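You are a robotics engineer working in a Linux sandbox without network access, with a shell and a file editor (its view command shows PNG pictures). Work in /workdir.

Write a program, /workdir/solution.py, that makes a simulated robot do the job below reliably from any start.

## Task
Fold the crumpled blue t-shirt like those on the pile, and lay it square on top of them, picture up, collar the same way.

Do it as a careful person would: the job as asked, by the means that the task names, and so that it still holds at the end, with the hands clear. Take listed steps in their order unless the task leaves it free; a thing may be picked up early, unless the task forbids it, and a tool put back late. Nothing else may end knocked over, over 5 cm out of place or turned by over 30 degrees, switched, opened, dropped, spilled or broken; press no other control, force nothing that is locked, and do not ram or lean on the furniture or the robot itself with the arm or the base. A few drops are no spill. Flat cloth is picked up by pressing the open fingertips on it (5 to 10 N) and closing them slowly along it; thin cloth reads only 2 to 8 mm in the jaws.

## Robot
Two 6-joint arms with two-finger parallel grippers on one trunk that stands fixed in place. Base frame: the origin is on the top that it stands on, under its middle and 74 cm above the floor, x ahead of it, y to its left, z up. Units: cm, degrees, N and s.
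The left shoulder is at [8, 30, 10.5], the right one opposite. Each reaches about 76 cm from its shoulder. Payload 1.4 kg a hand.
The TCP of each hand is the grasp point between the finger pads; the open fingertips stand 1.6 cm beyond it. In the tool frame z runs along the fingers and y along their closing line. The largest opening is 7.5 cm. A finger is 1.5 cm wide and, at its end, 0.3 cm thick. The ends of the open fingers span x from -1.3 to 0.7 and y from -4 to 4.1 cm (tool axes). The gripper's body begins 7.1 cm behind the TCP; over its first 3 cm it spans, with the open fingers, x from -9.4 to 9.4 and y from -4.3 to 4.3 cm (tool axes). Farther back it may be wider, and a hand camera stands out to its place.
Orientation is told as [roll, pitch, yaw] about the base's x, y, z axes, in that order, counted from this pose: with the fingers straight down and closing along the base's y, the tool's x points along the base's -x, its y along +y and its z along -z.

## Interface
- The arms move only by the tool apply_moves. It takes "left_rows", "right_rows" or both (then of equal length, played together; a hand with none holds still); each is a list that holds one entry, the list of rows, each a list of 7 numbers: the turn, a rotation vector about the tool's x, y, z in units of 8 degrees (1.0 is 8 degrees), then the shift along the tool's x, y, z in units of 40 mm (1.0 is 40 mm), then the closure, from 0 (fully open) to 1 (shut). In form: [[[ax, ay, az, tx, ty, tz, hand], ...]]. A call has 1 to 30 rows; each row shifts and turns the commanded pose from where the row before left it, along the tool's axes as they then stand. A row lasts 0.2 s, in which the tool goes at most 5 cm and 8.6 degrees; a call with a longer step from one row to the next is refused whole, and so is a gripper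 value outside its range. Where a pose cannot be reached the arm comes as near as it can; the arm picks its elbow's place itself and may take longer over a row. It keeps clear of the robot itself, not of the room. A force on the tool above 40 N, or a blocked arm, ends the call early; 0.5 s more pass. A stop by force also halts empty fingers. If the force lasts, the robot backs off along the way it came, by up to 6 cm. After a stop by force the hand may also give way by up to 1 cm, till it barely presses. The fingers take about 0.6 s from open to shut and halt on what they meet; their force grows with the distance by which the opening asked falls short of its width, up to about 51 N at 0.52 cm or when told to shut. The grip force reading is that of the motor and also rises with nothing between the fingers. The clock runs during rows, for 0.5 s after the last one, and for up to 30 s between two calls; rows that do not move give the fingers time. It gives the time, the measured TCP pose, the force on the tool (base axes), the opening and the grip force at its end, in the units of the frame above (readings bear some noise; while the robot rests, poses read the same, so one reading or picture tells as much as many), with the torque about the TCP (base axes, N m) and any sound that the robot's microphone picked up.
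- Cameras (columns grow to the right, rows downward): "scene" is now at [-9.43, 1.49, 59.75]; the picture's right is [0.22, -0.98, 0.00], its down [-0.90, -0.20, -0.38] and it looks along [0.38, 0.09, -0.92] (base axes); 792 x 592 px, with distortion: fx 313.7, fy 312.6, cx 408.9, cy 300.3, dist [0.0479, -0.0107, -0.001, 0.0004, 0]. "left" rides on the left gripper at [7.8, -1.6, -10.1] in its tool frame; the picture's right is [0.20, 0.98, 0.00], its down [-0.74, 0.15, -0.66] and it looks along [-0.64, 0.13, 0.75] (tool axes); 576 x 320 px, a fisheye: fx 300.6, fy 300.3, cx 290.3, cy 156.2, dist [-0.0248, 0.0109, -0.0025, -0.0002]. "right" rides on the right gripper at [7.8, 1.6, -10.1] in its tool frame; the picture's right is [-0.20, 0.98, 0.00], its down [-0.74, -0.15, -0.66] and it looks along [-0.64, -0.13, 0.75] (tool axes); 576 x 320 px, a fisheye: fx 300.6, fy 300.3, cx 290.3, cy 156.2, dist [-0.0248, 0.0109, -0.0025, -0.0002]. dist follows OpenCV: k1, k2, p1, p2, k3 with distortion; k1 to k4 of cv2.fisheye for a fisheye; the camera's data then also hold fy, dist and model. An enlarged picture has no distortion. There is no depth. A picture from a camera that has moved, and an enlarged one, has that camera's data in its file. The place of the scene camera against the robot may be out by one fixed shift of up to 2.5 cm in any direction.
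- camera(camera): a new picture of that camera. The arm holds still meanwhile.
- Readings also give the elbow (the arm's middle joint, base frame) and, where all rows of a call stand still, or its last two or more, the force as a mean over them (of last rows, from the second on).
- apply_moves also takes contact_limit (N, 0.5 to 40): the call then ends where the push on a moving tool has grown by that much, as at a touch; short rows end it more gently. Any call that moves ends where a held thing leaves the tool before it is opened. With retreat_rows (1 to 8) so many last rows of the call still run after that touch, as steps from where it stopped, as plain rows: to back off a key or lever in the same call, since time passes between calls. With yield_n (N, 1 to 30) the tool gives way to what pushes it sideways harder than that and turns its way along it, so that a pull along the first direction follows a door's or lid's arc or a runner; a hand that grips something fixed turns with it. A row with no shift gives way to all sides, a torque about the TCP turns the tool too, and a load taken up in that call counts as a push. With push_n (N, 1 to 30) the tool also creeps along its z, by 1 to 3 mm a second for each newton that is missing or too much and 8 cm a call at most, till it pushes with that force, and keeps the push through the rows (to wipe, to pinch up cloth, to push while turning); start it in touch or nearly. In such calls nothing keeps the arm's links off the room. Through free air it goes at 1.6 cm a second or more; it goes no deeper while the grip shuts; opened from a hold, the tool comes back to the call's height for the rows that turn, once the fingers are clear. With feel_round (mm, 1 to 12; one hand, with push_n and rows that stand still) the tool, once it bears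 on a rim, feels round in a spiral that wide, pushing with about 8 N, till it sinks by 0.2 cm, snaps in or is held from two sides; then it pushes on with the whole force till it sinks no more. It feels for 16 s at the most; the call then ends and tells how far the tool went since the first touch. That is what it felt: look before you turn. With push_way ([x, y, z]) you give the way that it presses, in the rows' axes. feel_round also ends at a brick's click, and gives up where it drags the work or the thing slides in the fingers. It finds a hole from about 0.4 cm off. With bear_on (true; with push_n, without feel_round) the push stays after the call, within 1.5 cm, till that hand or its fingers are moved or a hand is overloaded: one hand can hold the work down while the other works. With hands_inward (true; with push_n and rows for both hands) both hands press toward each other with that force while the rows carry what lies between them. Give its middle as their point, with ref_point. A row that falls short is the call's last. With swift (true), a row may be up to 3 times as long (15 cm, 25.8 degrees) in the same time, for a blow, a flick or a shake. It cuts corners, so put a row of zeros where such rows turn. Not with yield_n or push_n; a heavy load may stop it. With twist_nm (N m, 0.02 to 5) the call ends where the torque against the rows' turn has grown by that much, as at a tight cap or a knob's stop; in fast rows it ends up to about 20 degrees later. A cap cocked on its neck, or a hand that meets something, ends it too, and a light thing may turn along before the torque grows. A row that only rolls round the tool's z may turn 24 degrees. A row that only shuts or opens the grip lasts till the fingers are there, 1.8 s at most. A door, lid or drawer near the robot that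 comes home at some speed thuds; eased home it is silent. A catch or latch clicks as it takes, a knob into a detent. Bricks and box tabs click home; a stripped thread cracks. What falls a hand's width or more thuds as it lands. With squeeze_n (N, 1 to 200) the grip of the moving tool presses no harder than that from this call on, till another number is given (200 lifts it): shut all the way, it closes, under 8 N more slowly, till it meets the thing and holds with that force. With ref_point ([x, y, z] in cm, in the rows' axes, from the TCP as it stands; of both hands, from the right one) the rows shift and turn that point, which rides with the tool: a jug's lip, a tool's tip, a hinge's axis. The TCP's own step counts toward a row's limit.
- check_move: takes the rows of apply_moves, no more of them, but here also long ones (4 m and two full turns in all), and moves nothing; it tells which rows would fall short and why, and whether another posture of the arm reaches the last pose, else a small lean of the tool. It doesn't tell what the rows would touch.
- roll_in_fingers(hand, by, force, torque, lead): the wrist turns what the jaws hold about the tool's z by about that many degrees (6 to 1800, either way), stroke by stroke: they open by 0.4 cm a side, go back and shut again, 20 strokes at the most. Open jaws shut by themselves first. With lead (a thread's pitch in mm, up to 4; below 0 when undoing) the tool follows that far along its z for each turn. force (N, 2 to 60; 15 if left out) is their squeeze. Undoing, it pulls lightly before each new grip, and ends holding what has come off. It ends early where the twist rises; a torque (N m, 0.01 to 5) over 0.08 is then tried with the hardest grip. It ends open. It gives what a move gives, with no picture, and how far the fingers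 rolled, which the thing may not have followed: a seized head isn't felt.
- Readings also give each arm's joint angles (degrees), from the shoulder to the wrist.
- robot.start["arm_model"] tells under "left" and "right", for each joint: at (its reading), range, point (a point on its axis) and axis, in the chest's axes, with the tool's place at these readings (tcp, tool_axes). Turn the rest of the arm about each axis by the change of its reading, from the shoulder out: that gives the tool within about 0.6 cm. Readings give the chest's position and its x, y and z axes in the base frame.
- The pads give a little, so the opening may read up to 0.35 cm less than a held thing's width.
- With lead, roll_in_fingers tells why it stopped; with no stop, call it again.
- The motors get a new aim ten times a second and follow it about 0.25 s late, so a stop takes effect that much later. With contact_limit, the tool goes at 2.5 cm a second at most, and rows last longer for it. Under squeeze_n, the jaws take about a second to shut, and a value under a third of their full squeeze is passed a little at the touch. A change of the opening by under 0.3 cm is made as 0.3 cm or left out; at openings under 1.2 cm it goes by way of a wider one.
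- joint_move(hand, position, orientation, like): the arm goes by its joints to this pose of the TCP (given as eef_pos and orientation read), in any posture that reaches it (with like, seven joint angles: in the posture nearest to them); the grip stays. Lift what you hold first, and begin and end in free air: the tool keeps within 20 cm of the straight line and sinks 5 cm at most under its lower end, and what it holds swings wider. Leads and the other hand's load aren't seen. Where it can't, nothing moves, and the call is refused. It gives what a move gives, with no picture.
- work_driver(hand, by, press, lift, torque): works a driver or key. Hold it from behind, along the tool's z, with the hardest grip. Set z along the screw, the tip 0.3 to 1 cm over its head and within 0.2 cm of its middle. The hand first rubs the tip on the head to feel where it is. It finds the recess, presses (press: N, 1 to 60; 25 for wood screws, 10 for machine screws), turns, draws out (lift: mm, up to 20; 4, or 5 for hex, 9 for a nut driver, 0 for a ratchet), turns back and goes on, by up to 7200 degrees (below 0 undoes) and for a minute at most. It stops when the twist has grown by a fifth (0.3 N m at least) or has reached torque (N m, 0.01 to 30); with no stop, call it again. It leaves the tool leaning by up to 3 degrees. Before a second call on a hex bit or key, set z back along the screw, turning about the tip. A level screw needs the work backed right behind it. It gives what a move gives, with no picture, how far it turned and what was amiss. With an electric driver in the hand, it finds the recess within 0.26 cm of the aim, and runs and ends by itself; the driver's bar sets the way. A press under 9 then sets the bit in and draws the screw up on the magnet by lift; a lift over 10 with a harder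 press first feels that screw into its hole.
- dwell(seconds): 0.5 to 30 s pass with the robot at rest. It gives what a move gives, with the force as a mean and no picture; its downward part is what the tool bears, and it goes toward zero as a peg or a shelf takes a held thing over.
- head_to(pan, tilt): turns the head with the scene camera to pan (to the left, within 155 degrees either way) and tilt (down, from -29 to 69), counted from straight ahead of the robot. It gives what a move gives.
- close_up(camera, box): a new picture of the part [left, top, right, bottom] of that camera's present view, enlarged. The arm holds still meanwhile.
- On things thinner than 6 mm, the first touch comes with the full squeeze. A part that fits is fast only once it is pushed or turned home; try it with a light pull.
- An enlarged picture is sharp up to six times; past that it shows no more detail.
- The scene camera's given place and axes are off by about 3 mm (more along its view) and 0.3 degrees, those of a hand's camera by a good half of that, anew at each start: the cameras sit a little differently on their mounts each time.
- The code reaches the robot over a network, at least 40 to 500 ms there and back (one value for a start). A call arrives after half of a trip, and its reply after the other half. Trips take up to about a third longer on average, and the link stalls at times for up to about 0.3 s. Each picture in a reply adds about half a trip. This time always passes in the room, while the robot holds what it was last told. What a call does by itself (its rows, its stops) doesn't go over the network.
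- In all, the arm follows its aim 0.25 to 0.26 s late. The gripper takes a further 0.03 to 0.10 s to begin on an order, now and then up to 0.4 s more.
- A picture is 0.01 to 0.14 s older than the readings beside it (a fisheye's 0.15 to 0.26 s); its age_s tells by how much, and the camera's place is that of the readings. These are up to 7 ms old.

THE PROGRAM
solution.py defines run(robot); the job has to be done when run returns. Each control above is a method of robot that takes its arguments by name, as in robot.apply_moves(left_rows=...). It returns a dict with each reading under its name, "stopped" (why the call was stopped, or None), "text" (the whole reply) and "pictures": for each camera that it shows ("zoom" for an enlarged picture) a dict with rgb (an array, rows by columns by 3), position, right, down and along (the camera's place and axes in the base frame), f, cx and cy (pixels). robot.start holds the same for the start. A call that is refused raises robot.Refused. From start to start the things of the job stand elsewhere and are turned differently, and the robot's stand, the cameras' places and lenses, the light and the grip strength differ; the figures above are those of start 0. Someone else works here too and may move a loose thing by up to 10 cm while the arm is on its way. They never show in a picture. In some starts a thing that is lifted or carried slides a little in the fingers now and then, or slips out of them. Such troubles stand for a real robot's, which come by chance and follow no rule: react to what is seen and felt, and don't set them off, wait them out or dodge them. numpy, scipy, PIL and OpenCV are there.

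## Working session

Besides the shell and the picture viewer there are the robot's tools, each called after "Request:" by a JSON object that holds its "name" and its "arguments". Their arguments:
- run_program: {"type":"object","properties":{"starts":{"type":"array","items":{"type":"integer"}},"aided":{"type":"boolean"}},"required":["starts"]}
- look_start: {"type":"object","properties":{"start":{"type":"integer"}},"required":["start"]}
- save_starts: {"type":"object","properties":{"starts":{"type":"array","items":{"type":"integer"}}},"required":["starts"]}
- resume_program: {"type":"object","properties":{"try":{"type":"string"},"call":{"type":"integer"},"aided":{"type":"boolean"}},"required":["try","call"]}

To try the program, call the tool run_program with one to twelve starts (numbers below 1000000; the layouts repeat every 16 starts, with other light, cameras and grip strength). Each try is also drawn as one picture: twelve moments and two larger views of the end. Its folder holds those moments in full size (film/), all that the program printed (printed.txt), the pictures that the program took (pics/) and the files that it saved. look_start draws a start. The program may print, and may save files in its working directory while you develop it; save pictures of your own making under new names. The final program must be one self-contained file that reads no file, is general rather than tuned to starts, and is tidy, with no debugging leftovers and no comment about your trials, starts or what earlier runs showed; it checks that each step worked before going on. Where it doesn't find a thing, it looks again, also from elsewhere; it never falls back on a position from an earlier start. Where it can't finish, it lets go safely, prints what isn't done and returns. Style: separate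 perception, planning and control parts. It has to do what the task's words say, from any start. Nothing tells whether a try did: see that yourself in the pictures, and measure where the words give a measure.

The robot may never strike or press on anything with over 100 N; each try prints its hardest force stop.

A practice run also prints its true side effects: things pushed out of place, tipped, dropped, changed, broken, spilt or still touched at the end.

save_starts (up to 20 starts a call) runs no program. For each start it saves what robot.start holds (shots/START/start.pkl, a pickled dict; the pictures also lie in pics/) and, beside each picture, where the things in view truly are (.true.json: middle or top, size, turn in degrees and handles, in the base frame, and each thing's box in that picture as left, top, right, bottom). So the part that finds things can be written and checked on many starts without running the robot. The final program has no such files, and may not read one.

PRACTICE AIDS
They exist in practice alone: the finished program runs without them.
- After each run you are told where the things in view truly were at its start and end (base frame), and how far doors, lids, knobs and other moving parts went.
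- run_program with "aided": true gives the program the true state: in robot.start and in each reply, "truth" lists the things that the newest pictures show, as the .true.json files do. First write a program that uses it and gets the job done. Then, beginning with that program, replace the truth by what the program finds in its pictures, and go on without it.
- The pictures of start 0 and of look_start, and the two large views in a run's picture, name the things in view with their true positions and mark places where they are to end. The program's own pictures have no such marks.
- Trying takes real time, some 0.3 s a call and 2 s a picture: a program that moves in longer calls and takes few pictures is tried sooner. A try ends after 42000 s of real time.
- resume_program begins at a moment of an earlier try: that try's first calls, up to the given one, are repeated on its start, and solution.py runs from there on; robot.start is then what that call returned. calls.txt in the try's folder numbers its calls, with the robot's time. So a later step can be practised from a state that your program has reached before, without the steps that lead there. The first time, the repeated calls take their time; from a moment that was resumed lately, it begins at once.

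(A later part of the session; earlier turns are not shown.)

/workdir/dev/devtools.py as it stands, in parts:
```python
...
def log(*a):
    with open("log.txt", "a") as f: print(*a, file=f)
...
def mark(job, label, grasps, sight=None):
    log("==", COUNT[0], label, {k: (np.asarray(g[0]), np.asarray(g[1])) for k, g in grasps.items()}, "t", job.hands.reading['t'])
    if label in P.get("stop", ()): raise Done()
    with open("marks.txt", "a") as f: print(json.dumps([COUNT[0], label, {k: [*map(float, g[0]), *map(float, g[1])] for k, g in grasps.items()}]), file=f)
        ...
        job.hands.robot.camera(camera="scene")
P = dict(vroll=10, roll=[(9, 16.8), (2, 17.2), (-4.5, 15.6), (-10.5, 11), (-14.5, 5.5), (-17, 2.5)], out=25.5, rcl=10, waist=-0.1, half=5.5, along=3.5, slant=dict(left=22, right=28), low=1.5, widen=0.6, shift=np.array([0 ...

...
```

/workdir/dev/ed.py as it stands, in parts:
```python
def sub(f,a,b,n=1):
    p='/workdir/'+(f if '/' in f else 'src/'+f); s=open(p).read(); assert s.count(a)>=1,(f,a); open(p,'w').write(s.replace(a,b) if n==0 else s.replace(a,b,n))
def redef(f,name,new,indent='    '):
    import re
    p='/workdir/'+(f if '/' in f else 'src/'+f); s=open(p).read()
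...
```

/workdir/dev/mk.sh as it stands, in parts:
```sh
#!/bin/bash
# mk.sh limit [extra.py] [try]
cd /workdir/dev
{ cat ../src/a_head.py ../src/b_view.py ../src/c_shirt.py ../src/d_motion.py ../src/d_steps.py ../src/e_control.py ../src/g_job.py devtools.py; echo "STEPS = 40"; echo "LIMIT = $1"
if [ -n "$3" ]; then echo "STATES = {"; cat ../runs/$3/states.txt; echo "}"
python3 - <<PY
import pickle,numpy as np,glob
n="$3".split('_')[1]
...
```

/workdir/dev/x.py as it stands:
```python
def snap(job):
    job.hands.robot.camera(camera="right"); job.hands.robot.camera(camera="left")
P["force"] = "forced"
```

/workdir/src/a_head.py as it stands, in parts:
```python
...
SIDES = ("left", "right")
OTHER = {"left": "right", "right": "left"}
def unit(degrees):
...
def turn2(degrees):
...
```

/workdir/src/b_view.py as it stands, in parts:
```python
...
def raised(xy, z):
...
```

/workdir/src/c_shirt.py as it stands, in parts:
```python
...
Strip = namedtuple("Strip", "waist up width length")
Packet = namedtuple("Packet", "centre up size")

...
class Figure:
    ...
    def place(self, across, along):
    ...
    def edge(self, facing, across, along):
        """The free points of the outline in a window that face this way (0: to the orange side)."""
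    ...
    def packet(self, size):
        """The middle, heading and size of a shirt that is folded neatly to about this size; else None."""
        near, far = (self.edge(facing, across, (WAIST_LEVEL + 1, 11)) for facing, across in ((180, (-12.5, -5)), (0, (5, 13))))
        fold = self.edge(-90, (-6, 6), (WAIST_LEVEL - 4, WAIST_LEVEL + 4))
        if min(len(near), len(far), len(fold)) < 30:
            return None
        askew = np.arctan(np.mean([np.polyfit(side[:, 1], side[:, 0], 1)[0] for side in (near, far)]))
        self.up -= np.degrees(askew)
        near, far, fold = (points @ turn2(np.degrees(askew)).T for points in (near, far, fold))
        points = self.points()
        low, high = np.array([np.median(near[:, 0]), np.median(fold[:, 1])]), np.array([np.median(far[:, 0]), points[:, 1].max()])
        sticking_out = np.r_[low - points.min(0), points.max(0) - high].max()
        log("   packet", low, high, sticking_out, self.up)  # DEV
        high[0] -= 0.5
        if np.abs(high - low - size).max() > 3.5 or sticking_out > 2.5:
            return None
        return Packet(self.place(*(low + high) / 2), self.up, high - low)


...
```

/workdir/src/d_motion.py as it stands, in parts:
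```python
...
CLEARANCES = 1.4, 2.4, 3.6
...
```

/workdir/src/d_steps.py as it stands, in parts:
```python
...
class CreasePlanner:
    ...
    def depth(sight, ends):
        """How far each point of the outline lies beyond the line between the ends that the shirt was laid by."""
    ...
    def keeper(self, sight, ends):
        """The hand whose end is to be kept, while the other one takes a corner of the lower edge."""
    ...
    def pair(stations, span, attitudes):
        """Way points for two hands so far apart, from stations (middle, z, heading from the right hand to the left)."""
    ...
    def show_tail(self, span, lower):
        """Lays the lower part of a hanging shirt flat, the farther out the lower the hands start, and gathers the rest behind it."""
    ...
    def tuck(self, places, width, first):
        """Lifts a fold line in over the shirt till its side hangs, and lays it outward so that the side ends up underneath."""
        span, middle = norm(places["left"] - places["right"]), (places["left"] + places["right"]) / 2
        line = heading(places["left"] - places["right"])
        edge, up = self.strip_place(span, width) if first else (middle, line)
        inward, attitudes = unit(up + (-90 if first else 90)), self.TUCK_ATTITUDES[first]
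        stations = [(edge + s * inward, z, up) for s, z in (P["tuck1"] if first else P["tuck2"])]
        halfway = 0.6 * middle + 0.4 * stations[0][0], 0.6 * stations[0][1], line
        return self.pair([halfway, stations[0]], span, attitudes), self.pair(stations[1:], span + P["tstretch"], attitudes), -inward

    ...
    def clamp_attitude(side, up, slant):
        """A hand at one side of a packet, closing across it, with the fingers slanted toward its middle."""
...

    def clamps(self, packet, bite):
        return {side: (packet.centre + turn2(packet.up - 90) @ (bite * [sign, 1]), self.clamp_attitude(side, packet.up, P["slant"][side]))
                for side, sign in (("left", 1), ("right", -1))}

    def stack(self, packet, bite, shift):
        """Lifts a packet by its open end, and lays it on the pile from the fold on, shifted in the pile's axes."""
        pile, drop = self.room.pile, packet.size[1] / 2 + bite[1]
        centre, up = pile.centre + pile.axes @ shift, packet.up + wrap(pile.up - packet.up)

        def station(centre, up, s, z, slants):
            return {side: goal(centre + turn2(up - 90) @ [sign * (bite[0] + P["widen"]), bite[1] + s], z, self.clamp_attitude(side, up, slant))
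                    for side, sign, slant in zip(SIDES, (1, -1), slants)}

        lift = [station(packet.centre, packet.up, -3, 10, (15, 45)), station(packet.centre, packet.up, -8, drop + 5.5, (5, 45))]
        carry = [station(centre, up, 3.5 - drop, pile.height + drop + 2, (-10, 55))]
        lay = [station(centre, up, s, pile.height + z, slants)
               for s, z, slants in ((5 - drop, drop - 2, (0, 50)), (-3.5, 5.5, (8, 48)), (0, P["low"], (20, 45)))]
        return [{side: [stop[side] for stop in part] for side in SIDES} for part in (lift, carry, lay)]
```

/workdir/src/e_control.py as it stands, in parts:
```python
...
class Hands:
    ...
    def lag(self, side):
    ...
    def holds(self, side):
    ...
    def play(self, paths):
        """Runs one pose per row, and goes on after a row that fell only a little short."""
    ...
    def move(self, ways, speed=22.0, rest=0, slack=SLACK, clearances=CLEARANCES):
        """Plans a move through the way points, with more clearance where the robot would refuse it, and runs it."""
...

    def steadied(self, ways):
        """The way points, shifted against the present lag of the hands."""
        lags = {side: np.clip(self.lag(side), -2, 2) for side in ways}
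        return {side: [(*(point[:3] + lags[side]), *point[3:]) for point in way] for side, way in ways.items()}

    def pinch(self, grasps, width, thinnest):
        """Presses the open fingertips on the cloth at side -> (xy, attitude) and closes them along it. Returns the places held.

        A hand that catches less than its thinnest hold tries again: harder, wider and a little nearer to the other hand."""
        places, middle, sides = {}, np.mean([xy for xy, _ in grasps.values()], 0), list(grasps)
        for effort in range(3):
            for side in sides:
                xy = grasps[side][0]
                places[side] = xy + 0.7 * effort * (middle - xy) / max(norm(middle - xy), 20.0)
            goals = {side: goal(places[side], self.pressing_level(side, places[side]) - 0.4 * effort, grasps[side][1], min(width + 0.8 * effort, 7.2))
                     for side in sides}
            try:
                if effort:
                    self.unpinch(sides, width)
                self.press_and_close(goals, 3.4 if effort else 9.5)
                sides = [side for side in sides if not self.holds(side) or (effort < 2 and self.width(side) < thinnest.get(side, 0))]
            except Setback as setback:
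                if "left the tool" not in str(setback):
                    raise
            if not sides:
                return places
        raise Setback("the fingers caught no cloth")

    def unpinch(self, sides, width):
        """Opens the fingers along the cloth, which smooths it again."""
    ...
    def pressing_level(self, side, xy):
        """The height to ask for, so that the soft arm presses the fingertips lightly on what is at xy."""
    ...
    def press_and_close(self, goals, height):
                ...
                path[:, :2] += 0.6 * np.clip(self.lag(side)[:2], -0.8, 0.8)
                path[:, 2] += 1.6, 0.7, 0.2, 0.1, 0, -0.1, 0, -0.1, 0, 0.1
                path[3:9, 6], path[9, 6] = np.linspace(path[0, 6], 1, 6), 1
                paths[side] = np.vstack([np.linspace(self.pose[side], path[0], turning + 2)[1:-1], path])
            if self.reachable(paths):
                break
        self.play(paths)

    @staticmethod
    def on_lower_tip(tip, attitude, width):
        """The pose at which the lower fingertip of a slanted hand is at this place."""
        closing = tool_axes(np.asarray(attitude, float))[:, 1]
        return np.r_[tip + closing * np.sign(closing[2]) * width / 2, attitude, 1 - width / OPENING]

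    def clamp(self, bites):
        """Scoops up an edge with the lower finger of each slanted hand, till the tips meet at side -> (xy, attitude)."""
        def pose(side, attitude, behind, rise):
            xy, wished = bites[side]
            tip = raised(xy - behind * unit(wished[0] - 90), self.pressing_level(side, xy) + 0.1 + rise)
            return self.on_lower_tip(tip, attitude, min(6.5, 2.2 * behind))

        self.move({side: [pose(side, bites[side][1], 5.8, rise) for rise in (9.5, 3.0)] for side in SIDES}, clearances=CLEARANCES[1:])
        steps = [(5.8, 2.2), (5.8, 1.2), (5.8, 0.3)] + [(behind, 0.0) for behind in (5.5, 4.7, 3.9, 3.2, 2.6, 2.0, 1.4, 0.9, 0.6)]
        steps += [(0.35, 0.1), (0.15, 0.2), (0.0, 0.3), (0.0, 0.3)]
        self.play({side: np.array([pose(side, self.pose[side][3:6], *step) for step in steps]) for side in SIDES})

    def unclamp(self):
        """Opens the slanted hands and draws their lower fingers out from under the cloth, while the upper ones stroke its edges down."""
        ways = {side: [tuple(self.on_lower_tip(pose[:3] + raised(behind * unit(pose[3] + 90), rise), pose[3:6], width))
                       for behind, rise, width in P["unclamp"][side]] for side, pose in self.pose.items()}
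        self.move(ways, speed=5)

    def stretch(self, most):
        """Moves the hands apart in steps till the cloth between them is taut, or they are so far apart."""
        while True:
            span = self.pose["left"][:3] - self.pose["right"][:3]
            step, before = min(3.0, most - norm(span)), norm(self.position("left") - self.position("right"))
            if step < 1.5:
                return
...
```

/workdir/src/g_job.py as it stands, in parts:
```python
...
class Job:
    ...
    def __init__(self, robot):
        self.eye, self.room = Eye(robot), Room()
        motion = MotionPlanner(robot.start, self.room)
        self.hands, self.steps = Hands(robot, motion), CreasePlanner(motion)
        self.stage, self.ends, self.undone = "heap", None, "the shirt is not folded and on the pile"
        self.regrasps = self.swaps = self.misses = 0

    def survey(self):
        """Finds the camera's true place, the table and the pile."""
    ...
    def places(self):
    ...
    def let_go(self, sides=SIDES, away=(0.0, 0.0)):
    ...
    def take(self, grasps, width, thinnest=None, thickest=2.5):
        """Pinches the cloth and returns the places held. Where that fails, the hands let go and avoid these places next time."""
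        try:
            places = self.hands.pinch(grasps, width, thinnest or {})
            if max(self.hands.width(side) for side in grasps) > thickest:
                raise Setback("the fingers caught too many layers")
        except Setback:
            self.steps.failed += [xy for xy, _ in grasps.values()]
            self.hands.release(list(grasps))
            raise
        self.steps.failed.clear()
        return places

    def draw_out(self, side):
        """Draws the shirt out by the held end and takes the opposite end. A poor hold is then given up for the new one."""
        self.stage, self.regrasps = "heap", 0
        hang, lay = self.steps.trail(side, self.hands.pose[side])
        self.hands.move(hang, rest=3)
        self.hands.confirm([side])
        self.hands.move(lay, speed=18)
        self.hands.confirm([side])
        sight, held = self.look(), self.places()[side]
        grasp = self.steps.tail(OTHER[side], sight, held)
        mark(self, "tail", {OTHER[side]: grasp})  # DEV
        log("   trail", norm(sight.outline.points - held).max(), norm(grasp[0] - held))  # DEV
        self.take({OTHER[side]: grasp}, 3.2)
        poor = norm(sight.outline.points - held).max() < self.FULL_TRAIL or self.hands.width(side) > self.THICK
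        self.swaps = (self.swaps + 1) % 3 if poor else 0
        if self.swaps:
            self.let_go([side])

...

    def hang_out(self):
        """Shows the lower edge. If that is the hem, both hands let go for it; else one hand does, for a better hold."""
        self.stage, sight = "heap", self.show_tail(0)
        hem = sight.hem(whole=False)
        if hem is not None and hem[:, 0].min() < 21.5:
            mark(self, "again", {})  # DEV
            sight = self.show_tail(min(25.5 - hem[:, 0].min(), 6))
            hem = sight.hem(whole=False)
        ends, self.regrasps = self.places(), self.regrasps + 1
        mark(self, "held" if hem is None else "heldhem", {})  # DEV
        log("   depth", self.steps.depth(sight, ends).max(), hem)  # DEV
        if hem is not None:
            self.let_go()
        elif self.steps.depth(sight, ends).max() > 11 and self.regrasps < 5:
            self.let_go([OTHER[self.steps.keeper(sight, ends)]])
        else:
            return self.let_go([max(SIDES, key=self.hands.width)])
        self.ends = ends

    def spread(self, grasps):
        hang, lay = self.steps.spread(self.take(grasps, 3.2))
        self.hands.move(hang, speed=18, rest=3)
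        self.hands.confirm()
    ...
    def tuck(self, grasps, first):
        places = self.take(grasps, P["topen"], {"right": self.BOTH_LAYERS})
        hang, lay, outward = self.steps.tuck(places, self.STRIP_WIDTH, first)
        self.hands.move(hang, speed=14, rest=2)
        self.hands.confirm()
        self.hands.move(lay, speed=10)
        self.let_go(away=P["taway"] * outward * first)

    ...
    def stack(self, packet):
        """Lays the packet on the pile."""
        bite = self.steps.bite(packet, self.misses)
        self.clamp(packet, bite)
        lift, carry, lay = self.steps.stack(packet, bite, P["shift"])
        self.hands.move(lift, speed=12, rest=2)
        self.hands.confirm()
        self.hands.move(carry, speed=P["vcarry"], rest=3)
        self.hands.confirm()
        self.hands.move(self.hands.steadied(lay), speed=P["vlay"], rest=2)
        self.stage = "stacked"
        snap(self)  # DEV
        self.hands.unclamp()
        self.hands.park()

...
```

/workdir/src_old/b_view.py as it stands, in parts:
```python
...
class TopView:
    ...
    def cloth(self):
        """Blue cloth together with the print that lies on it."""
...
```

```bash
cd /workdir; cat > /tmp/e.py <<'E'
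exec(open('/workdir/dev/ed.py').read())
sub('c_shirt.py','Packet = namedtuple("Packet", "centre up size")','Packet = namedtuple("Packet", "centre up size outline")')
sub('c_shirt.py','return Packet(self.place(*(low + high) / 2), self.up, high - low)','return Packet(self.place(*(low + high) / 2), self.up, high - low, points - (low + high) / 2)')
sub('c_shirt.py','"""The middle, heading and size of a shirt that is folded neatly','"""The middle, heading, size and outline of a shirt that is folded neatly')
redef('d_steps.py','clamps','''
    def clamps(self, packet, bite):
        """For each hand: where its fingertips are to meet, its attitude, and how far behind that place the bare table begins."""
        beside, clamps = packet.outline[np.abs(packet.outline[:, 1] - bite[1]) < 2, 0], {}
        for side, sign, deeper, gap in (("left", 1, P["deeper"], 0.8), ("right", -1, 0.0, 1.6)):
            across = bite[0] - deeper
            clamps[side] = (packet.centre + turn2(packet.up - 90) @ [sign * across, bite[1]], self.clamp_attitude(side, packet.up, P["slant"][side]),
                            np.clip((sign * beside).max() + gap - across, 5.8, 8.5))
        return clamps
''')
sub('d_steps.py','''    def stack(self, packet, bite, shift):
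        """Lifts a packet by its open end, and lays it on the pile from the fold on, shifted in the pile's axes."""''','''    def stack(self, packet, bite):
        """Lifts a packet by its open end, and lays it on the pile from the fold on."""''')
sub('d_steps.py','centre, up = pile.centre + pile.axes @ shift,','centre, up = pile.centre + pile.axes @ P["shift"],')
sub('d_steps.py','''        return self.pair([halfway, stations[0]], span, attitudes), self.pair(stations[1:], span + P["tstretch"], attitudes), -inward''',
'''        lay = self.pair(stations[1:], span + P["tstretch"], attitudes)
        away = np.clip(lay["left"][-1][0] - 14.5, 0, 1.5) if first else 0.0
        return self.pair([halfway, stations[0]], span, attitudes), lay, -away * inward''')
sub('d_steps.py','''and lays it outward so that the side ends up underneath."""''','''and lays it outward so that the side ends up underneath.

        Also gives the shift by which the opening hands leave the fold, where the robot leaves room for it."""''')
sub('g_job.py','hang, lay, outward = self.steps.tuck','hang, lay, away = self.steps.tuck')
sub('g_job.py','self.let_go(away=P["taway"] * outward * first)','self.let_go(away=away)')
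sub('g_job.py','self.steps.stack(packet, bite, P["shift"])','self.steps.stack(packet, bite)')
sub('g_job.py','self.hands.move(self.hands.steadied(lay), speed','self.hands.move(lay, speed')
redef('e_control.py','steadied','')
redef('e_control.py','clamp','''
    def clamp(self, bites):
        """Scoops up an edge with the lower finger of each slanted hand, as given by side -> (xy, attitude, run-up).

        The fingers first feel the table, so that they can slide on it with only a light push."""
        levels = {side: self.pressing_level(side, bite[0]) for side, bite in bites.items()}

        def pose(side, attitude, behind, rise):
            xy, wished, _ = bites[side]
            return self.on_lower_tip(raised(xy - behind * unit(wished[0] - 90), levels[side] + rise), attitude, min(6.5, 2.2 * behind))

        def slide(steps):
            self.play({side: np.array([pose(side, self.pose[side][3:6], *step) for step in steps[side]]) for side in SIDES})

        self.move({side: [pose(side, attitude, run_up, rise) for rise in (9.5, 3.0)] for side, (_, attitude, run_up) in bites.items()},
                  clearances=CLEARANCES[1:])
        slide({side: [(bite[2], rise) for rise in (2.2, 1.2, 0.4, 0.0)] for side, bite in bites.items()})
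        for side in SIDES:
            levels[side] += np.clip(self.lag(side)[2] - P["press"][side], -0.6, 1.4)
        with self.slips_allowed():
            slide({side: [(behind, 0.0) for behind in (*np.linspace(bite[2], 3.2, 7), 2.6, 2.0, 1.4, 0.9, 0.6)] + [(0.35, 0.05), (0.15, 0.1)]
                   for side, bite in bites.items()})
        slide(dict.fromkeys(SIDES, [(0.0, 0.2), (0.0, 0.25)]))
''')
redef('e_control.py','unclamp','''
    def unclamp(self):
        """Opens the slanted hands as far as their holds swell, and draws the lower fingers out from under the cloth."""
        ways = {}
        for side, pose in self.pose.items():
            wider = np.clip(5 * self.width(side) / P["unclamp"][side][-1][2], 1, 1.8)
            ways[side] = [tuple(self.on_lower_tip(pose[:3] + raised(behind * unit(pose[3] + 90), rise), pose[3:6], wider * width))
                          for behind, rise, width in P["unclamp"][side]]
        self.move(ways, speed=5)
''')
sub('e_control.py','''            try:
                if effort:
                    self.unpinch(sides, width)
                self.press_and_close(goals, 3.4 if effort else 9.5)
                sides = [side for side in sides if not self.holds(side) or (effort < 2 and self.width(side) < thinnest.get(side, 0))]
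            except Setback as setback:
                if "left the tool" not in str(setback):
                    raise
''','''            with self.slips_allowed():
                if effort:
                    self.unpinch(sides, width)
                self.press_and_close(goals, 3.4 if effort else 9.5)
                sides = [side for side in sides if not self.holds(side) or (effort < 2 and self.width(side) < thinnest.get(side, 0))]
''')
sub('e_control.py','''    def pinch(self, grasps''','''    @staticmethod
    @contextlib.contextmanager
    def slips_allowed():
        """Goes on after a call that ended because cloth slid out of the closing fingers."""
        try:
            yield
        except Setback as setback:
            if "left the tool" not in str(setback):
                raise

    def pinch(self, grasps''')
# stale holds
sub('g_job.py','''        self.regrasps = self.swaps = self.misses = 0
''','''        self.regrasps = self.swaps = self.misses = 0
        self.hangings = dict.fromkeys(SIDES, 0)
''')
sub('g_job.py','''        self.steps.failed.clear()
''','''        self.steps.failed.clear()
        self.hangings.update(dict.fromkeys(grasps, 0))
''')
redef('g_job.py','hang_out','''
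    def hang_out(self):
        """Shows the lower edge. If that is the hem, both hands let go for it; else one hand does, for a better hold."""
        self.stage, sight = "heap", self.show_tail(0)
        hem = sight.hem(whole=False)
        if hem is not None and hem[:, 0].min() < 21.5:
            mark(self, "again", {})  # DEV
            sight = self.show_tail(min(25.5 - hem[:, 0].min(), 6))
            hem = sight.hem(whole=False)
        ends, self.regrasps = self.places(), self.regrasps + 1
        self.hangings = {side: count + 1 for side, count in self.hangings.items()}
        fruitless = [side for side in SIDES if self.hangings[side] >= 3][:1]
        mark(self, "held" if hem is None else "heldhem", {})  # DEV
        log("   depth", self.steps.depth(sight, ends).max(), hem)  # DEV
        if hem is not None:
            self.let_go()
        elif self.steps.depth(sight, ends).max() > 11 and self.regrasps < 5:
            self.let_go(fruitless or [OTHER[self.steps.keeper(sight, ends)]])
        else:
            return self.let_go(fruitless or [max(SIDES, key=self.hands.width)])
        self.ends = ends
''')
sub('dev/devtools.py','along=3.5,','along=4.2, deeper=0.8, press=dict(left=1.1, right=0.55),')
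sub('dev/devtools.py','widen=0.6, shift=np.array([0.5, 0.3])','widen=0.25, shift=np.array([0.15, 0.0])')
E
python3 /tmp/e.py; cat /tmp/m3.py; cat dev/mock.py
```

```text
import sys,os,runpy,pickle,numpy as np,glob,time
sys.path.insert(0,'/workdir/dev'); import mock
os.makedirs('/tmp/mock',exist_ok=True); os.chdir('/tmp/mock'); os.system('rm -f *')
g=runpy.run_path('/workdir/solution.py'); n=int(sys.argv[1])
class M(mock.Mock):
    def close_up(s,camera,box):
        return dict(s.r,pictures={'zoom':s.pics.pop(0)})
    def apply_moves(s,**k):
        r=super().apply_moves(**k)
        for q in ('left','right'):
            if getattr(s,'thick',0): r[q+'_gripper_width']=max(r[q+'_gripper_width'],.7)
        return r
r=M(n,[]); r.pics=[]
def L(run,k): return [dict(p[0]) for p in pickle.load(open(f'/workdir/runs/{run}/look{k:02d}.pkl','rb'))['pics']]
looks=[a.split(':') for a in sys.argv[2:]]
r.pics=[L(looks[0][0],1)[0]]+[p for run,ks in looks for k in ks.split(',') for p in L(run,int(k))]
job=g['Job'](r); job.eye.calibrate=lambda:True; g['restore'](job); job.survey()
st=job.stack
def stack(p): r.thick=1; return st(p)
job.stack=stack
try:
    while job.stage!='done' and r.pics: t=time.time(); job.advance(); print('cpu',round(time.time()-t,1))
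finally: os.system("grep -v '   H' log.txt | sed 's/ e\\[[^]]*\\]//g; s/ F[-0-9.]*//g; s/array//g' | cut -c1-170")
import pickle,sys,os,runpy,copy,glob,json,numpy as np
sys.path.insert(0,'/workdir/dev'); from geo import load
from scipy.spatial.transform import Rotation as Rot
R0=np.diag([-1.,1,-1])
class Refused(Exception): pass
class Mock:
    Refused=Refused
    def __init__(s,n,files):
        s.start=pickle.load(open(f'/workdir/shots/{n}/start.pkl','rb')); s.start['t']=0
        s.r=dict(s.start); s.files=files; s.k=0; s.wide=load(f'/workdir/runs/025_start{n}/pics/004_scene.png')
        s.p={k:np.array(s.r[k+'_eef_pos']) for k in('left','right')}; s.R={k:Rot.from_euler('xyz',s.r[k+'_orientation'],degrees=True).as_matrix()@R0 for k in s.p}
    def apply_moves(s,**kw):
        s.r=dict(s.r); s.r['text']=''
        for k in s.p:
            if k+'_rows' in kw:
                rows=kw[k+'_rows'][0]; assert 1<=len(rows)<=30; f=3 if kw.get('swift') else 1
                for r in rows:
                    assert np.linalg.norm(r[:3])*8<8.6*f and np.linalg.norm(r[3:6])*4<5*f and 0<=r[6]<=1,(k,r)
                    s.p[k]=s.p[k]+s.R[k]@np.array(r[3:6])*4; s.R[k]=s.R[k]@Rot.from_rotvec(np.array(r[:3])*8,degrees=True).as_matrix()
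                s.r[k+'_eef_pos']=list(s.p[k]); s.r[k+'_orientation']=list(Rot.from_matrix(s.R[k]@R0).as_euler('xyz',degrees=True)); s.r[k+'_gripper_width']=round(max(.3,7.5*(1-r[6])),2)
        s.r['t']=round(s.r['t']+.2*len(rows)+.8,1); return s.r
    def joint_move(s,hand,position,orientation):
        R=Rot.from_euler('xyz',orientation,degrees=True).as_matrix()@R0
        assert np.abs(s.p[hand]-position).max()<.05 and np.abs(R-s.R[hand]).max()<.01,(s.p[hand],position,R,s.R[hand]); return s.r
    def head_to(s,**k): return s.r
    def check_move(s,**k): return dict(s.r,text="every row is in reach")
    def dwell(s,**k): return s.r
    def camera(s,camera): return dict(s.r,pictures={camera:s.wide})
    def close_up(s,camera,box):
        f=s.files[min(s.k//2,len(s.files)-1)]; s.k+=1
        return dict(s.r,pictures={'zoom':load(f)})
if __name__=='__main__':
    files=[f'/workdir/runs/025_start{sys.argv[1]}/pics/005_zoom.png']+[os.path.abspath(f) for f in sys.argv[2:]]
    os.makedirs('/tmp/mock',exist_ok=True); os.chdir('/tmp/mock'); os.system('rm -f *')
    g=runpy.run_path('/workdir/solution.py')
    try: g['run'](Mock(int(sys.argv[1]),files))
    finally: os.system("grep -v '   H' log.txt | sed 's/ e\\[[^]]*\\]//g; s/ F[-0-9.]*//g' | cut -c1-170")
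```

```bash
cd /workdir; ls runs/025_start5/pics 2>/dev/null | head -3; ls shots/5/pics; cat dev/geo.py | head -12
```

```text
000_left.json
000_left.png
000_left.true.json
000_right.json
000_right.png
000_right.true.json
000_scene.json
000_scene.png
000_scene.true.json
import numpy as np, cv2, pickle, json
def project(p,P):
    P=np.asarray(P,float); d=P-np.asarray(p['position'],float)
    x=d@np.asarray(p['right']);y=d@np.asarray(p['down']);z=d@np.asarray(p['along'])
    zz=np.maximum(z,1e-3); a=x/zz;b=y/zz
    k=p.get('dist'); m=p.get('model')
    if m=='fisheye':
        r=np.hypot(x,y)+1e-9; th=np.arctan2(r,z)
        td=th*(1+k[0]*th**2+k[1]*th**4+k[2]*th**6+k[3]*th**8)
        a=x/r*td;b=y/r*td; ok=th<1.3
    elif k is not None and m:
        r2=a*a+b*b; s=1+k[0]*r2+k[1]*r2*r2+k[4]*r2**3
```

```bash
cd /workdir; sed -i "s#load(f'/workdir/runs/025_start{n}/pics/004_scene.png')#load(f'/workdir/shots/{n}/pics/000_scene.png')#" dev/mock.py; cp /tmp/m3.py dev/m3.py; bash dev/mk.sh 270 x.py; python3 dev/m3.py 1 040_start33:1,2,3,4,5,6,7,8,9,10,11 2>&1 | tail -42
```

```text
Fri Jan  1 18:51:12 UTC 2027
[clamp>slide] t=169.6 w=11 | l [29.6 -1.4 -1.4] a[-88  16 -21] w0.7 | r [19.4 -1.7 -1.3] a[ 92  12 -20] w0.7 
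   audit trouble 2.1 at row 0 of 13
[stack>move] t=173.4 w=11 | l [30.9 -9.4 21.2] a[-87  28   4] w0.7 | r [19.4 -9.7 21.2] a[ 92  10 -45] w0.7 
[stack>move] t=178.0 w=11 | l [56.4 23.7 21.9] a[-46  28  19] w0.7 | r [48.6 15.3 21.9] a[137  10 -55] w0.7 
[stack>move] t=181.6 w=11 | l [47.5 32.1  5.7] a[-41  18 -20] w0.7 | r [39.7 23.7  5.7] a[137  10 -45] w0.7 
[unclamp>move] t=184.6 w=11 | l [50.7 35.7  7.3] a[-38  23 -16] w3.5 | r [36.8 20.6  7.9] a[137  10 -45] w3.5 
[park>move] t=189.6 w=11 | l [24.9 34.7 20.5] a[14 20  0] w4.0 | r [ 25.5 -30.   20.5] a[ 0 20  0] w4.0 
== 11 review {} t 189.6
   fault None
cpu 0.2
cpu 0.8
cpu 0.9
cpu 0.1
cpu 1.3
cpu 3.7
cpu 1.0
cpu 0.3
cpu 1.6
cpu 1.3
Traceback (most recent call last):
  File "/workdir/dev/m3.py", line 22, in <module>
    while job.stage!='done' and r.pics: t=time.time(); job.advance(); print('cpu',round(time.time()-t,1))
                                                       ~~~~~~~~~~~^^
  File "/workdir/solution.py", line 1321, in advance
    return self.review()
           ~~~~~~~~~~~^^
  File "/workdir/solution.py", line 1285, in review
    keep(self, None); mark(self, "review", {}); log("   fault", fault); inspect(self)  # DEV
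                                                                        ~~~~~~~^^^^^^
  File "/workdir/solution.py", line 1447, in inspect
    job.eye.shoot(pile.centre - 15, pile.centre + 15)
    ~~~~~~~~~~~~~^^^^^^^^^^^^^^^^^^^^^^^^^^^^^^^^^^^^
  File "/workdir/solution.py", line 1419, in spy
    job.last = getattr(job, 'last', [])[-1:] + [(shoot(low, high), low, high)]; return job.last[-1][0]
                                                 ~~~~~^^^^^^^^^^^
  File "/workdir/solution.py", line 1082, in shoot
    picture = self.robot.close_up(camera="scene", box=[int(v) for v in box])["pictures"]["zoom"]
              ~~~~~~~~~~~~~~~~~~~^^^^^^^^^^^^^^^^^^^^^^^^^^^^^^^^^^^^^^^^^^^
  File "/workdir/dev/m3.py", line 7, in close_up
    return dict(s.r,pictures={'zoom':s.pics.pop(0)})
                                     ~~~~~~~~~~^^^
IndexError: pop from empty list
```

Request:
{"name": "run_program", "arguments": {"starts": [48,49,50,51,52,53,54,56,57,58,59,61], "aided": true}}

```text
start 48: the program ran to its end; ended at 285 s after 153 calls; force stops 3, the hardest at 43 N; side effects: shirt is still touched; picture: runs/041_start48/film.png
truly, at the start (base frame, cm): blue t-shirt middle [20.4, -3.6, 2.4], its own corners (two of the hem, then the upper outer ends) [[18.2, -5.6, 0.1], [20.7, -5.6, 0.1], [23.6, 0.8, 0.1], [22.9, -11.4, 0.7]], the middle of its top edge [17.5, 1.7, 1.0], 23% lying open; folded blue t-shirt middle [42.7, 21.7, 3.1], turned 46.0 degrees; folded blue t-shirt middle [43.3, 22.2, 1.0], turned 44.0 degrees
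truly, at the end (base frame, cm): blue t-shirt middle [24.1, -6.8, 1.2], its own corners (two of the hem, then the upper outer ends) [[19.9, 2.1, 0.2], [28.7, 2.4, 0.7], [24.3, -3.5, 1.0], [26.3, -2.0, 1.0]], the middle of its top edge [24.4, 4.8, 0.2], 28% lying open; folded blue t-shirt middle [42.7, 21.6, 3.1], turned 46.0 degrees; folded blue t-shirt middle [43.3, 22.2, 1.0], turned 44.0 degrees
Not done: the shirt is not folded and on the pile.

start 49: the program ran to its end; ended at 277 s after 177 calls; force stops 1, the hardest at 49 N; side effects: shirt is still touched; picture: runs/041_start49/film.png
truly, at the start (base frame, cm): blue t-shirt middle [26.2, -1.0, 2.4], its own corners (two of the hem, then the upper outer ends) [[25.0, -3.8, 0.1], [27.2, -2.8, 0.1], [27.3, 4.3, 0.1], [31.7, -7.2, 0.7]], the middle of its top edge [21.3, 2.6, 1.0], 24% lying open; folded blue t-shirt middle [46.2, 25.2, 3.1], turned 46.0 degrees; folded blue t-shirt middle [46.9, 25.7, 1.0], turned 44.0 degrees
truly, at the end (base frame, cm): blue t-shirt middle [20.0, 5.2, 1.8], its own corners (two of the hem, then the upper outer ends) [[19.0, -9.3, 0.2], [26.0, -7.4, 0.2], [11.8, -0.7, 0.5], [13.1, 6.1, 1.3]], the middle of its top edge [14.4, 19.5, 0.1], 32% lying open; folded blue t-shirt middle [46.2, 25.2, 3.1], turned 46.0 degrees; folded blue t-shirt middle [46.9, 25.7, 1.0], turned 44.0 degrees
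Not done: the shirt is not folded and on the pile.

start 50: the program ran to its end; ended at 294 s after 165 calls; force stops 2, the hardest at 53 N; side effects: shirt is still touched; picture: runs/041_start50/film.png
truly, at the start (base frame, cm): blue t-shirt middle [15.9, -4.8, 2.4], its own corners (two of the hem, then the upper outer ends) [[14.4, -7.5, 0.1], [16.8, -6.7, 0.1], [17.5, 0.4, 0.1], [20.7, -11.5, 0.7]], the middle of its top edge [11.5, -0.7, 1.0], 23% lying open; folded blue t-shirt middle [42.7, 21.7, 3.1], turned 46.0 degrees; folded blue t-shirt middle [43.3, 22.2, 1.0], turned 44.0 degrees
truly, at the end (base frame, cm): blue t-shirt middle [23.9, -9.3, 2.2], its own corners (two of the hem, then the upper outer ends) [[21.8, -1.3, 1.6], [23.4, -4.1, 0.2], [25.2, 0.9, 0.1], [25.9, -4.2, 1.7]], the middle of its top edge [23.3, 0.3, 1.7], 22% lying open; folded blue t-shirt middle [43.6, 22.3, 1.0], turned 43.0 degrees; folded blue t-shirt middle [45.4, 22.7, 3.1], turned 38.0 degrees
Not done: the shirt is not folded and on the pile.

start 51: the program ran to its end; ended at 284 s after 155 calls; force stops 2, the hardest at 41 N; side effects: shirt is still touched; picture: runs/041_start51/film.png
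truly, at the start (base frame, cm): blue t-shirt middle [18.0, 1.6, 2.4], its own corners (two of the hem, then the upper outer ends) [[17.0, -1.2, 0.1], [19.2, 0.0, 0.1], [18.7, 7.0, 0.1], [24.0, -4.0, 0.7]], the middle of its top edge [12.9, 4.9, 1.0], 23% lying open; folded blue t-shirt middle [46.2, 25.2, 3.1], turned 46.0 degrees; folded blue t-shirt middle [46.9, 25.7, 1.0], turned 44.0 degrees
truly, at the end (base frame, cm): blue t-shirt middle [24.2, -6.8, 1.2], its own corners (two of the hem, then the upper outer ends) [[21.2, 4.5, 0.4], [31.4, 2.4, 0.5], [24.2, -0.8, 0.5], [26.7, -3.7, 0.5]], the middle of its top edge [24.8, 4.2, 0.7], 27% lying open; folded blue t-shirt middle [46.2, 25.2, 3.1], turned 46.0 degrees; folded blue t-shirt middle [46.9, 25.7, 1.0], turned 44.0 degrees
Not done: the shirt is not folded and on the pile.

start 52: the program ran to its end; ended at 286 s after 176 calls; force stops 0; side effects: shirt is still touched; picture: runs/041_start52/film.png
truly, at the start (base frame, cm): blue t-shirt middle [17.6, -1.0, 2.4], its own corners (two of the hem, then the upper outer ends) [[16.1, -3.6, 0.1], [18.5, -2.9, 0.1], [19.4, 4.2, 0.1], [22.3, -7.8, 0.7]], the middle of its top edge [13.3, 3.2, 1.0], 24% lying open; folded blue t-shirt middle [46.2, 25.2, 3.1], turned 46.0 degrees; folded blue t-shirt middle [46.9, 25.7, 1.0], turned 44.0 degrees
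truly, at the end (base frame, cm): blue t-shirt middle [21.6, 4.4, 1.4], its own corners (two of the hem, then the upper outer ends) [[27.8, -3.3, 0.2], [21.1, -20.0, 0.2], [30.4, 9.1, 0.1], [20.7, 19.5, 0.1]], the middle of its top edge [23.5, 18.7, 0.2], 43% lying open; folded blue t-shirt middle [46.2, 25.2, 3.1], turned 46.0 degrees; folded blue t-shirt middle [46.9, 25.7, 1.0], turned 44.0 degrees
Not done: the shirt is not folded and on the pile.

start 53: the program ran to its end; ended at 278 s after 161 calls; force stops 0; side effects: shirt is still touched; picture: runs/041_start53/film.png
truly, at the start (base frame, cm): blue t-shirt middle [27.2, 3.4, 2.4], its own corners (two of the hem, then the upper outer ends) [[26.1, 0.6, 0.1], [28.3, 1.7, 0.1], [28.2, 8.8, 0.1], [32.9, -2.6, 0.7]], the middle of its top edge [22.3, 6.9, 1.0], 24% lying open; folded blue t-shirt middle [46.2, 25.2, 3.1], turned 46.0 degrees; folded blue t-shirt middle [46.9, 25.7, 1.0], turned 44.0 degrees
truly, at the end (base frame, cm): blue t-shirt middle [15.4, 5.4, 1.2], its own corners (two of the hem, then the upper outer ends) [[17.6, -14.3, 1.1], [21.5, -13.0, 0.7], [7.5, 9.5, 2.0], [21.4, -0.5, 1.4]], the middle of its top edge [20.9, 23.8, 0.8], 42% lying open; folded blue t-shirt middle [46.2, 25.2, 3.1], turned 46.0 degrees; folded blue t-shirt middle [46.9, 25.7, 1.0], turned 44.0 degrees
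Not done: the shirt is not folded and on the pile.

start 54: the program ran to its end; ended at 287 s after 177 calls; force stops 2, the hardest at 44 N; side effects: shirt is still touched; picture: runs/041_start54/film.png
truly, at the start (base frame, cm): blue t-shirt middle [19.8, -5.7, 2.4], its own corners (two of the hem, then the upper outer ends) [[17.8, -8.0, 0.1], [20.3, -7.7, 0.1], [22.6, -1.0, 0.1], [23.0, -13.3, 0.7]], the middle of its top edge [16.4, -0.7, 1.0], 24% lying open; folded blue t-shirt middle [46.2, 25.2, 3.1], turned 46.0 degrees; folded blue t-shirt middle [46.9, 25.7, 1.0], turned 44.0 degrees
truly, at the end (base frame, cm): blue t-shirt middle [18.8, -1.3, 1.7], its own corners (two of the hem, then the upper outer ends) [[16.8, -17.0, 0.1], [17.2, -11.1, 3.5], [16.7, 24.6, 0.8], [26.3, -15.6, 0.9]], the middle of its top edge [27.2, 6.0, 0.2], 34% lying open; folded blue t-shirt middle [46.2, 25.2, 3.1], turned 46.0 degrees; folded blue t-shirt middle [46.9, 25.7, 1.0], turned 44.0 degrees
Not done: the shirt is not folded and on the pile.

start 56: the program ran to its end; ended at 271 s after 141 calls; force stops 2, the hardest at 43 N; side effects: shirt is still touched; picture: runs/041_start56/film.png
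truly, at the start (base frame, cm): blue t-shirt middle [32.6, 6.7, 2.4], its own corners (two of the hem, then the upper outer ends) [[31.2, 4.1, 0.1], [33.6, 4.9, 0.1], [34.2, 11.9, 0.1], [37.5, 0.1, 0.7]], the middle of its top edge [28.2, 10.8, 1.0], 23% lying open; folded blue t-shirt middle [53.3, 32.3, 3.1], turned 46.0 degrees; folded blue t-shirt middle [54.0, 32.8, 1.0], turned 44.0 degrees
truly, at the end (base frame, cm): blue t-shirt middle [27.0, -4.2, 1.2], its own corners (two of the hem, then the upper outer ends) [[21.4, 5.3, 0.5], [34.7, 5.3, 1.2], [27.0, 1.9, 1.3], [29.2, 0.4, 0.5]], the middle of its top edge [28.6, 7.1, 0.2], 27% lying open; folded blue t-shirt middle [53.3, 32.3, 3.1], turned 46.0 degrees; folded blue t-shirt middle [54.0, 32.8, 1.0], turned 44.0 degrees
Not done: the shirt is not folded and on the pile.

start 57: the program ran to its end; ended at 292 s after 154 calls; force stops 2, the hardest at 47 N; side effects: shirt is still touched; picture: runs/041_start57/film.png
truly, at the start (base frame, cm): blue t-shirt middle [33.7, 6.9, 2.4], its own corners (two of the hem, then the upper outer ends) [[32.5, 4.2, 0.1], [34.8, 5.2, 0.1], [34.9, 12.3, 0.1], [39.2, 0.7, 0.7]], the middle of its top edge [28.9, 10.6, 1.0], 23% lying open; folded blue t-shirt middle [53.3, 32.3, 3.1], turned 46.0 degrees; folded blue t-shirt middle [54.0, 32.8, 1.0], turned 44.0 degrees
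truly, at the end (base frame, cm): blue t-shirt middle [21.6, -8.5, 2.0], its own corners (two of the hem, then the upper outer ends) [[18.9, -6.7, 0.2], [23.6, 2.1, 0.1], [23.9, 7.5, 0.0], [20.6, -2.9, 3.1]], the middle of its top edge [18.7, 1.0, 3.0], 25% lying open; folded blue t-shirt middle [53.3, 32.3, 3.1], turned 46.0 degrees; folded blue t-shirt middle [54.0, 32.8, 1.0], turned 44.0 degrees
Not done: the shirt is not folded and on the pile.

start 58: the program ran to its end; ended at 281 s after 167 calls; force stops 3, the hardest at 55 N; side effects: shirt is still touched; picture: runs/041_start58/film.png
truly, at the start (base frame, cm): blue t-shirt middle [30.0, 9.1, 2.4], its own corners (two of the hem, then the upper outer ends) [[28.1, 6.7, 0.1], [30.6, 7.1, 0.1], [32.6, 13.9, 0.1], [33.6, 1.6, 0.7]], the middle of its top edge [26.4, 13.9, 1.0], 23% lying open; folded blue t-shirt middle [53.3, 32.3, 3.1], turned 46.0 degrees; folded blue t-shirt middle [54.0, 32.8, 1.0], turned 44.0 degrees
truly, at the end (base frame, cm): blue t-shirt middle [23.4, -7.8, 1.9], its own corners (two of the hem, then the upper outer ends) [[17.5, -5.5, 0.9], [19.2, -3.1, 0.2], [30.7, 3.4, 0.0], [18.5, -3.4, 1.4]], the middle of its top edge [23.2, 1.0, 1.8], 25% lying open; folded blue t-shirt middle [53.3, 32.3, 3.1], turned 46.0 degrees; folded blue t-shirt middle [54.0, 32.8, 1.0], turned 44.0 degrees
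Not done: the shirt is not folded and on the pile.

start 59: the program ran to its end; ended at 274 s after 169 calls; force stops 0; side effects: shirt is still touched; picture: runs/041_start59/film.png
truly, at the start (base frame, cm): blue t-shirt middle [21.3, 5.4, 2.4], its own corners (two of the hem, then the upper outer ends) [[19.6, 2.9, 0.1], [22.0, 3.5, 0.1], [23.3, 10.5, 0.1], [25.6, -1.6, 0.7]], the middle of its top edge [17.1, 9.8, 1.0], 23% lying open; folded blue t-shirt middle [46.2, 25.2, 3.1], turned 46.0 degrees; folded blue t-shirt middle [46.9, 25.7, 1.0], turned 44.0 degrees
truly, at the end (base frame, cm): blue t-shirt middle [23.9, 3.0, 0.7], its own corners (two of the hem, then the upper outer ends) [[17.8, -19.1, 0.6], [32.1, -18.2, 0.4], [41.4, 12.6, 1.5], [31.4, 11.8, 0.8]], the middle of its top edge [20.1, 23.3, 0.2], 63% lying open; folded blue t-shirt middle [46.2, 25.2, 3.1], turned 46.0 degrees; folded blue t-shirt middle [46.9, 25.7, 1.0], turned 44.0 degrees
Not done: the shirt is not folded and on the pile.

start 61: the program ran to its end; ended at 283 s after 169 calls; force stops 0; side effects: shirt is still touched; picture: runs/041_start61/film.png
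truly, at the start (base frame, cm): blue t-shirt middle [30.7, -16.6, 2.4], its own corners (two of the hem, then the upper outer ends) [[27.7, -16.1, 0.1], [29.3, -18.1, 0.1], [36.2, -16.4, 0.1], [26.1, -23.4, 0.7]], the middle of its top edge [33.1, -11.0, 1.0], 23% lying open; folded blue t-shirt middle [70.5, -14.9, 3.1], turned 1.0 degrees; folded blue t-shirt middle [71.3, -15.0, 1.0], turned -1.0 degrees
truly, at the end (base frame, cm): blue t-shirt middle [22.7, 1.7, 1.6], its own corners (two of the hem, then the upper outer ends) [[22.4, -20.7, 1.9], [21.5, 0.3, 0.2], [26.0, 14.8, 0.1], [19.4, 4.6, 0.1]], the middle of its top edge [19.0, 18.9, 0.5], 33% lying open
Not done: the shirt is not folded and on the pile.
```

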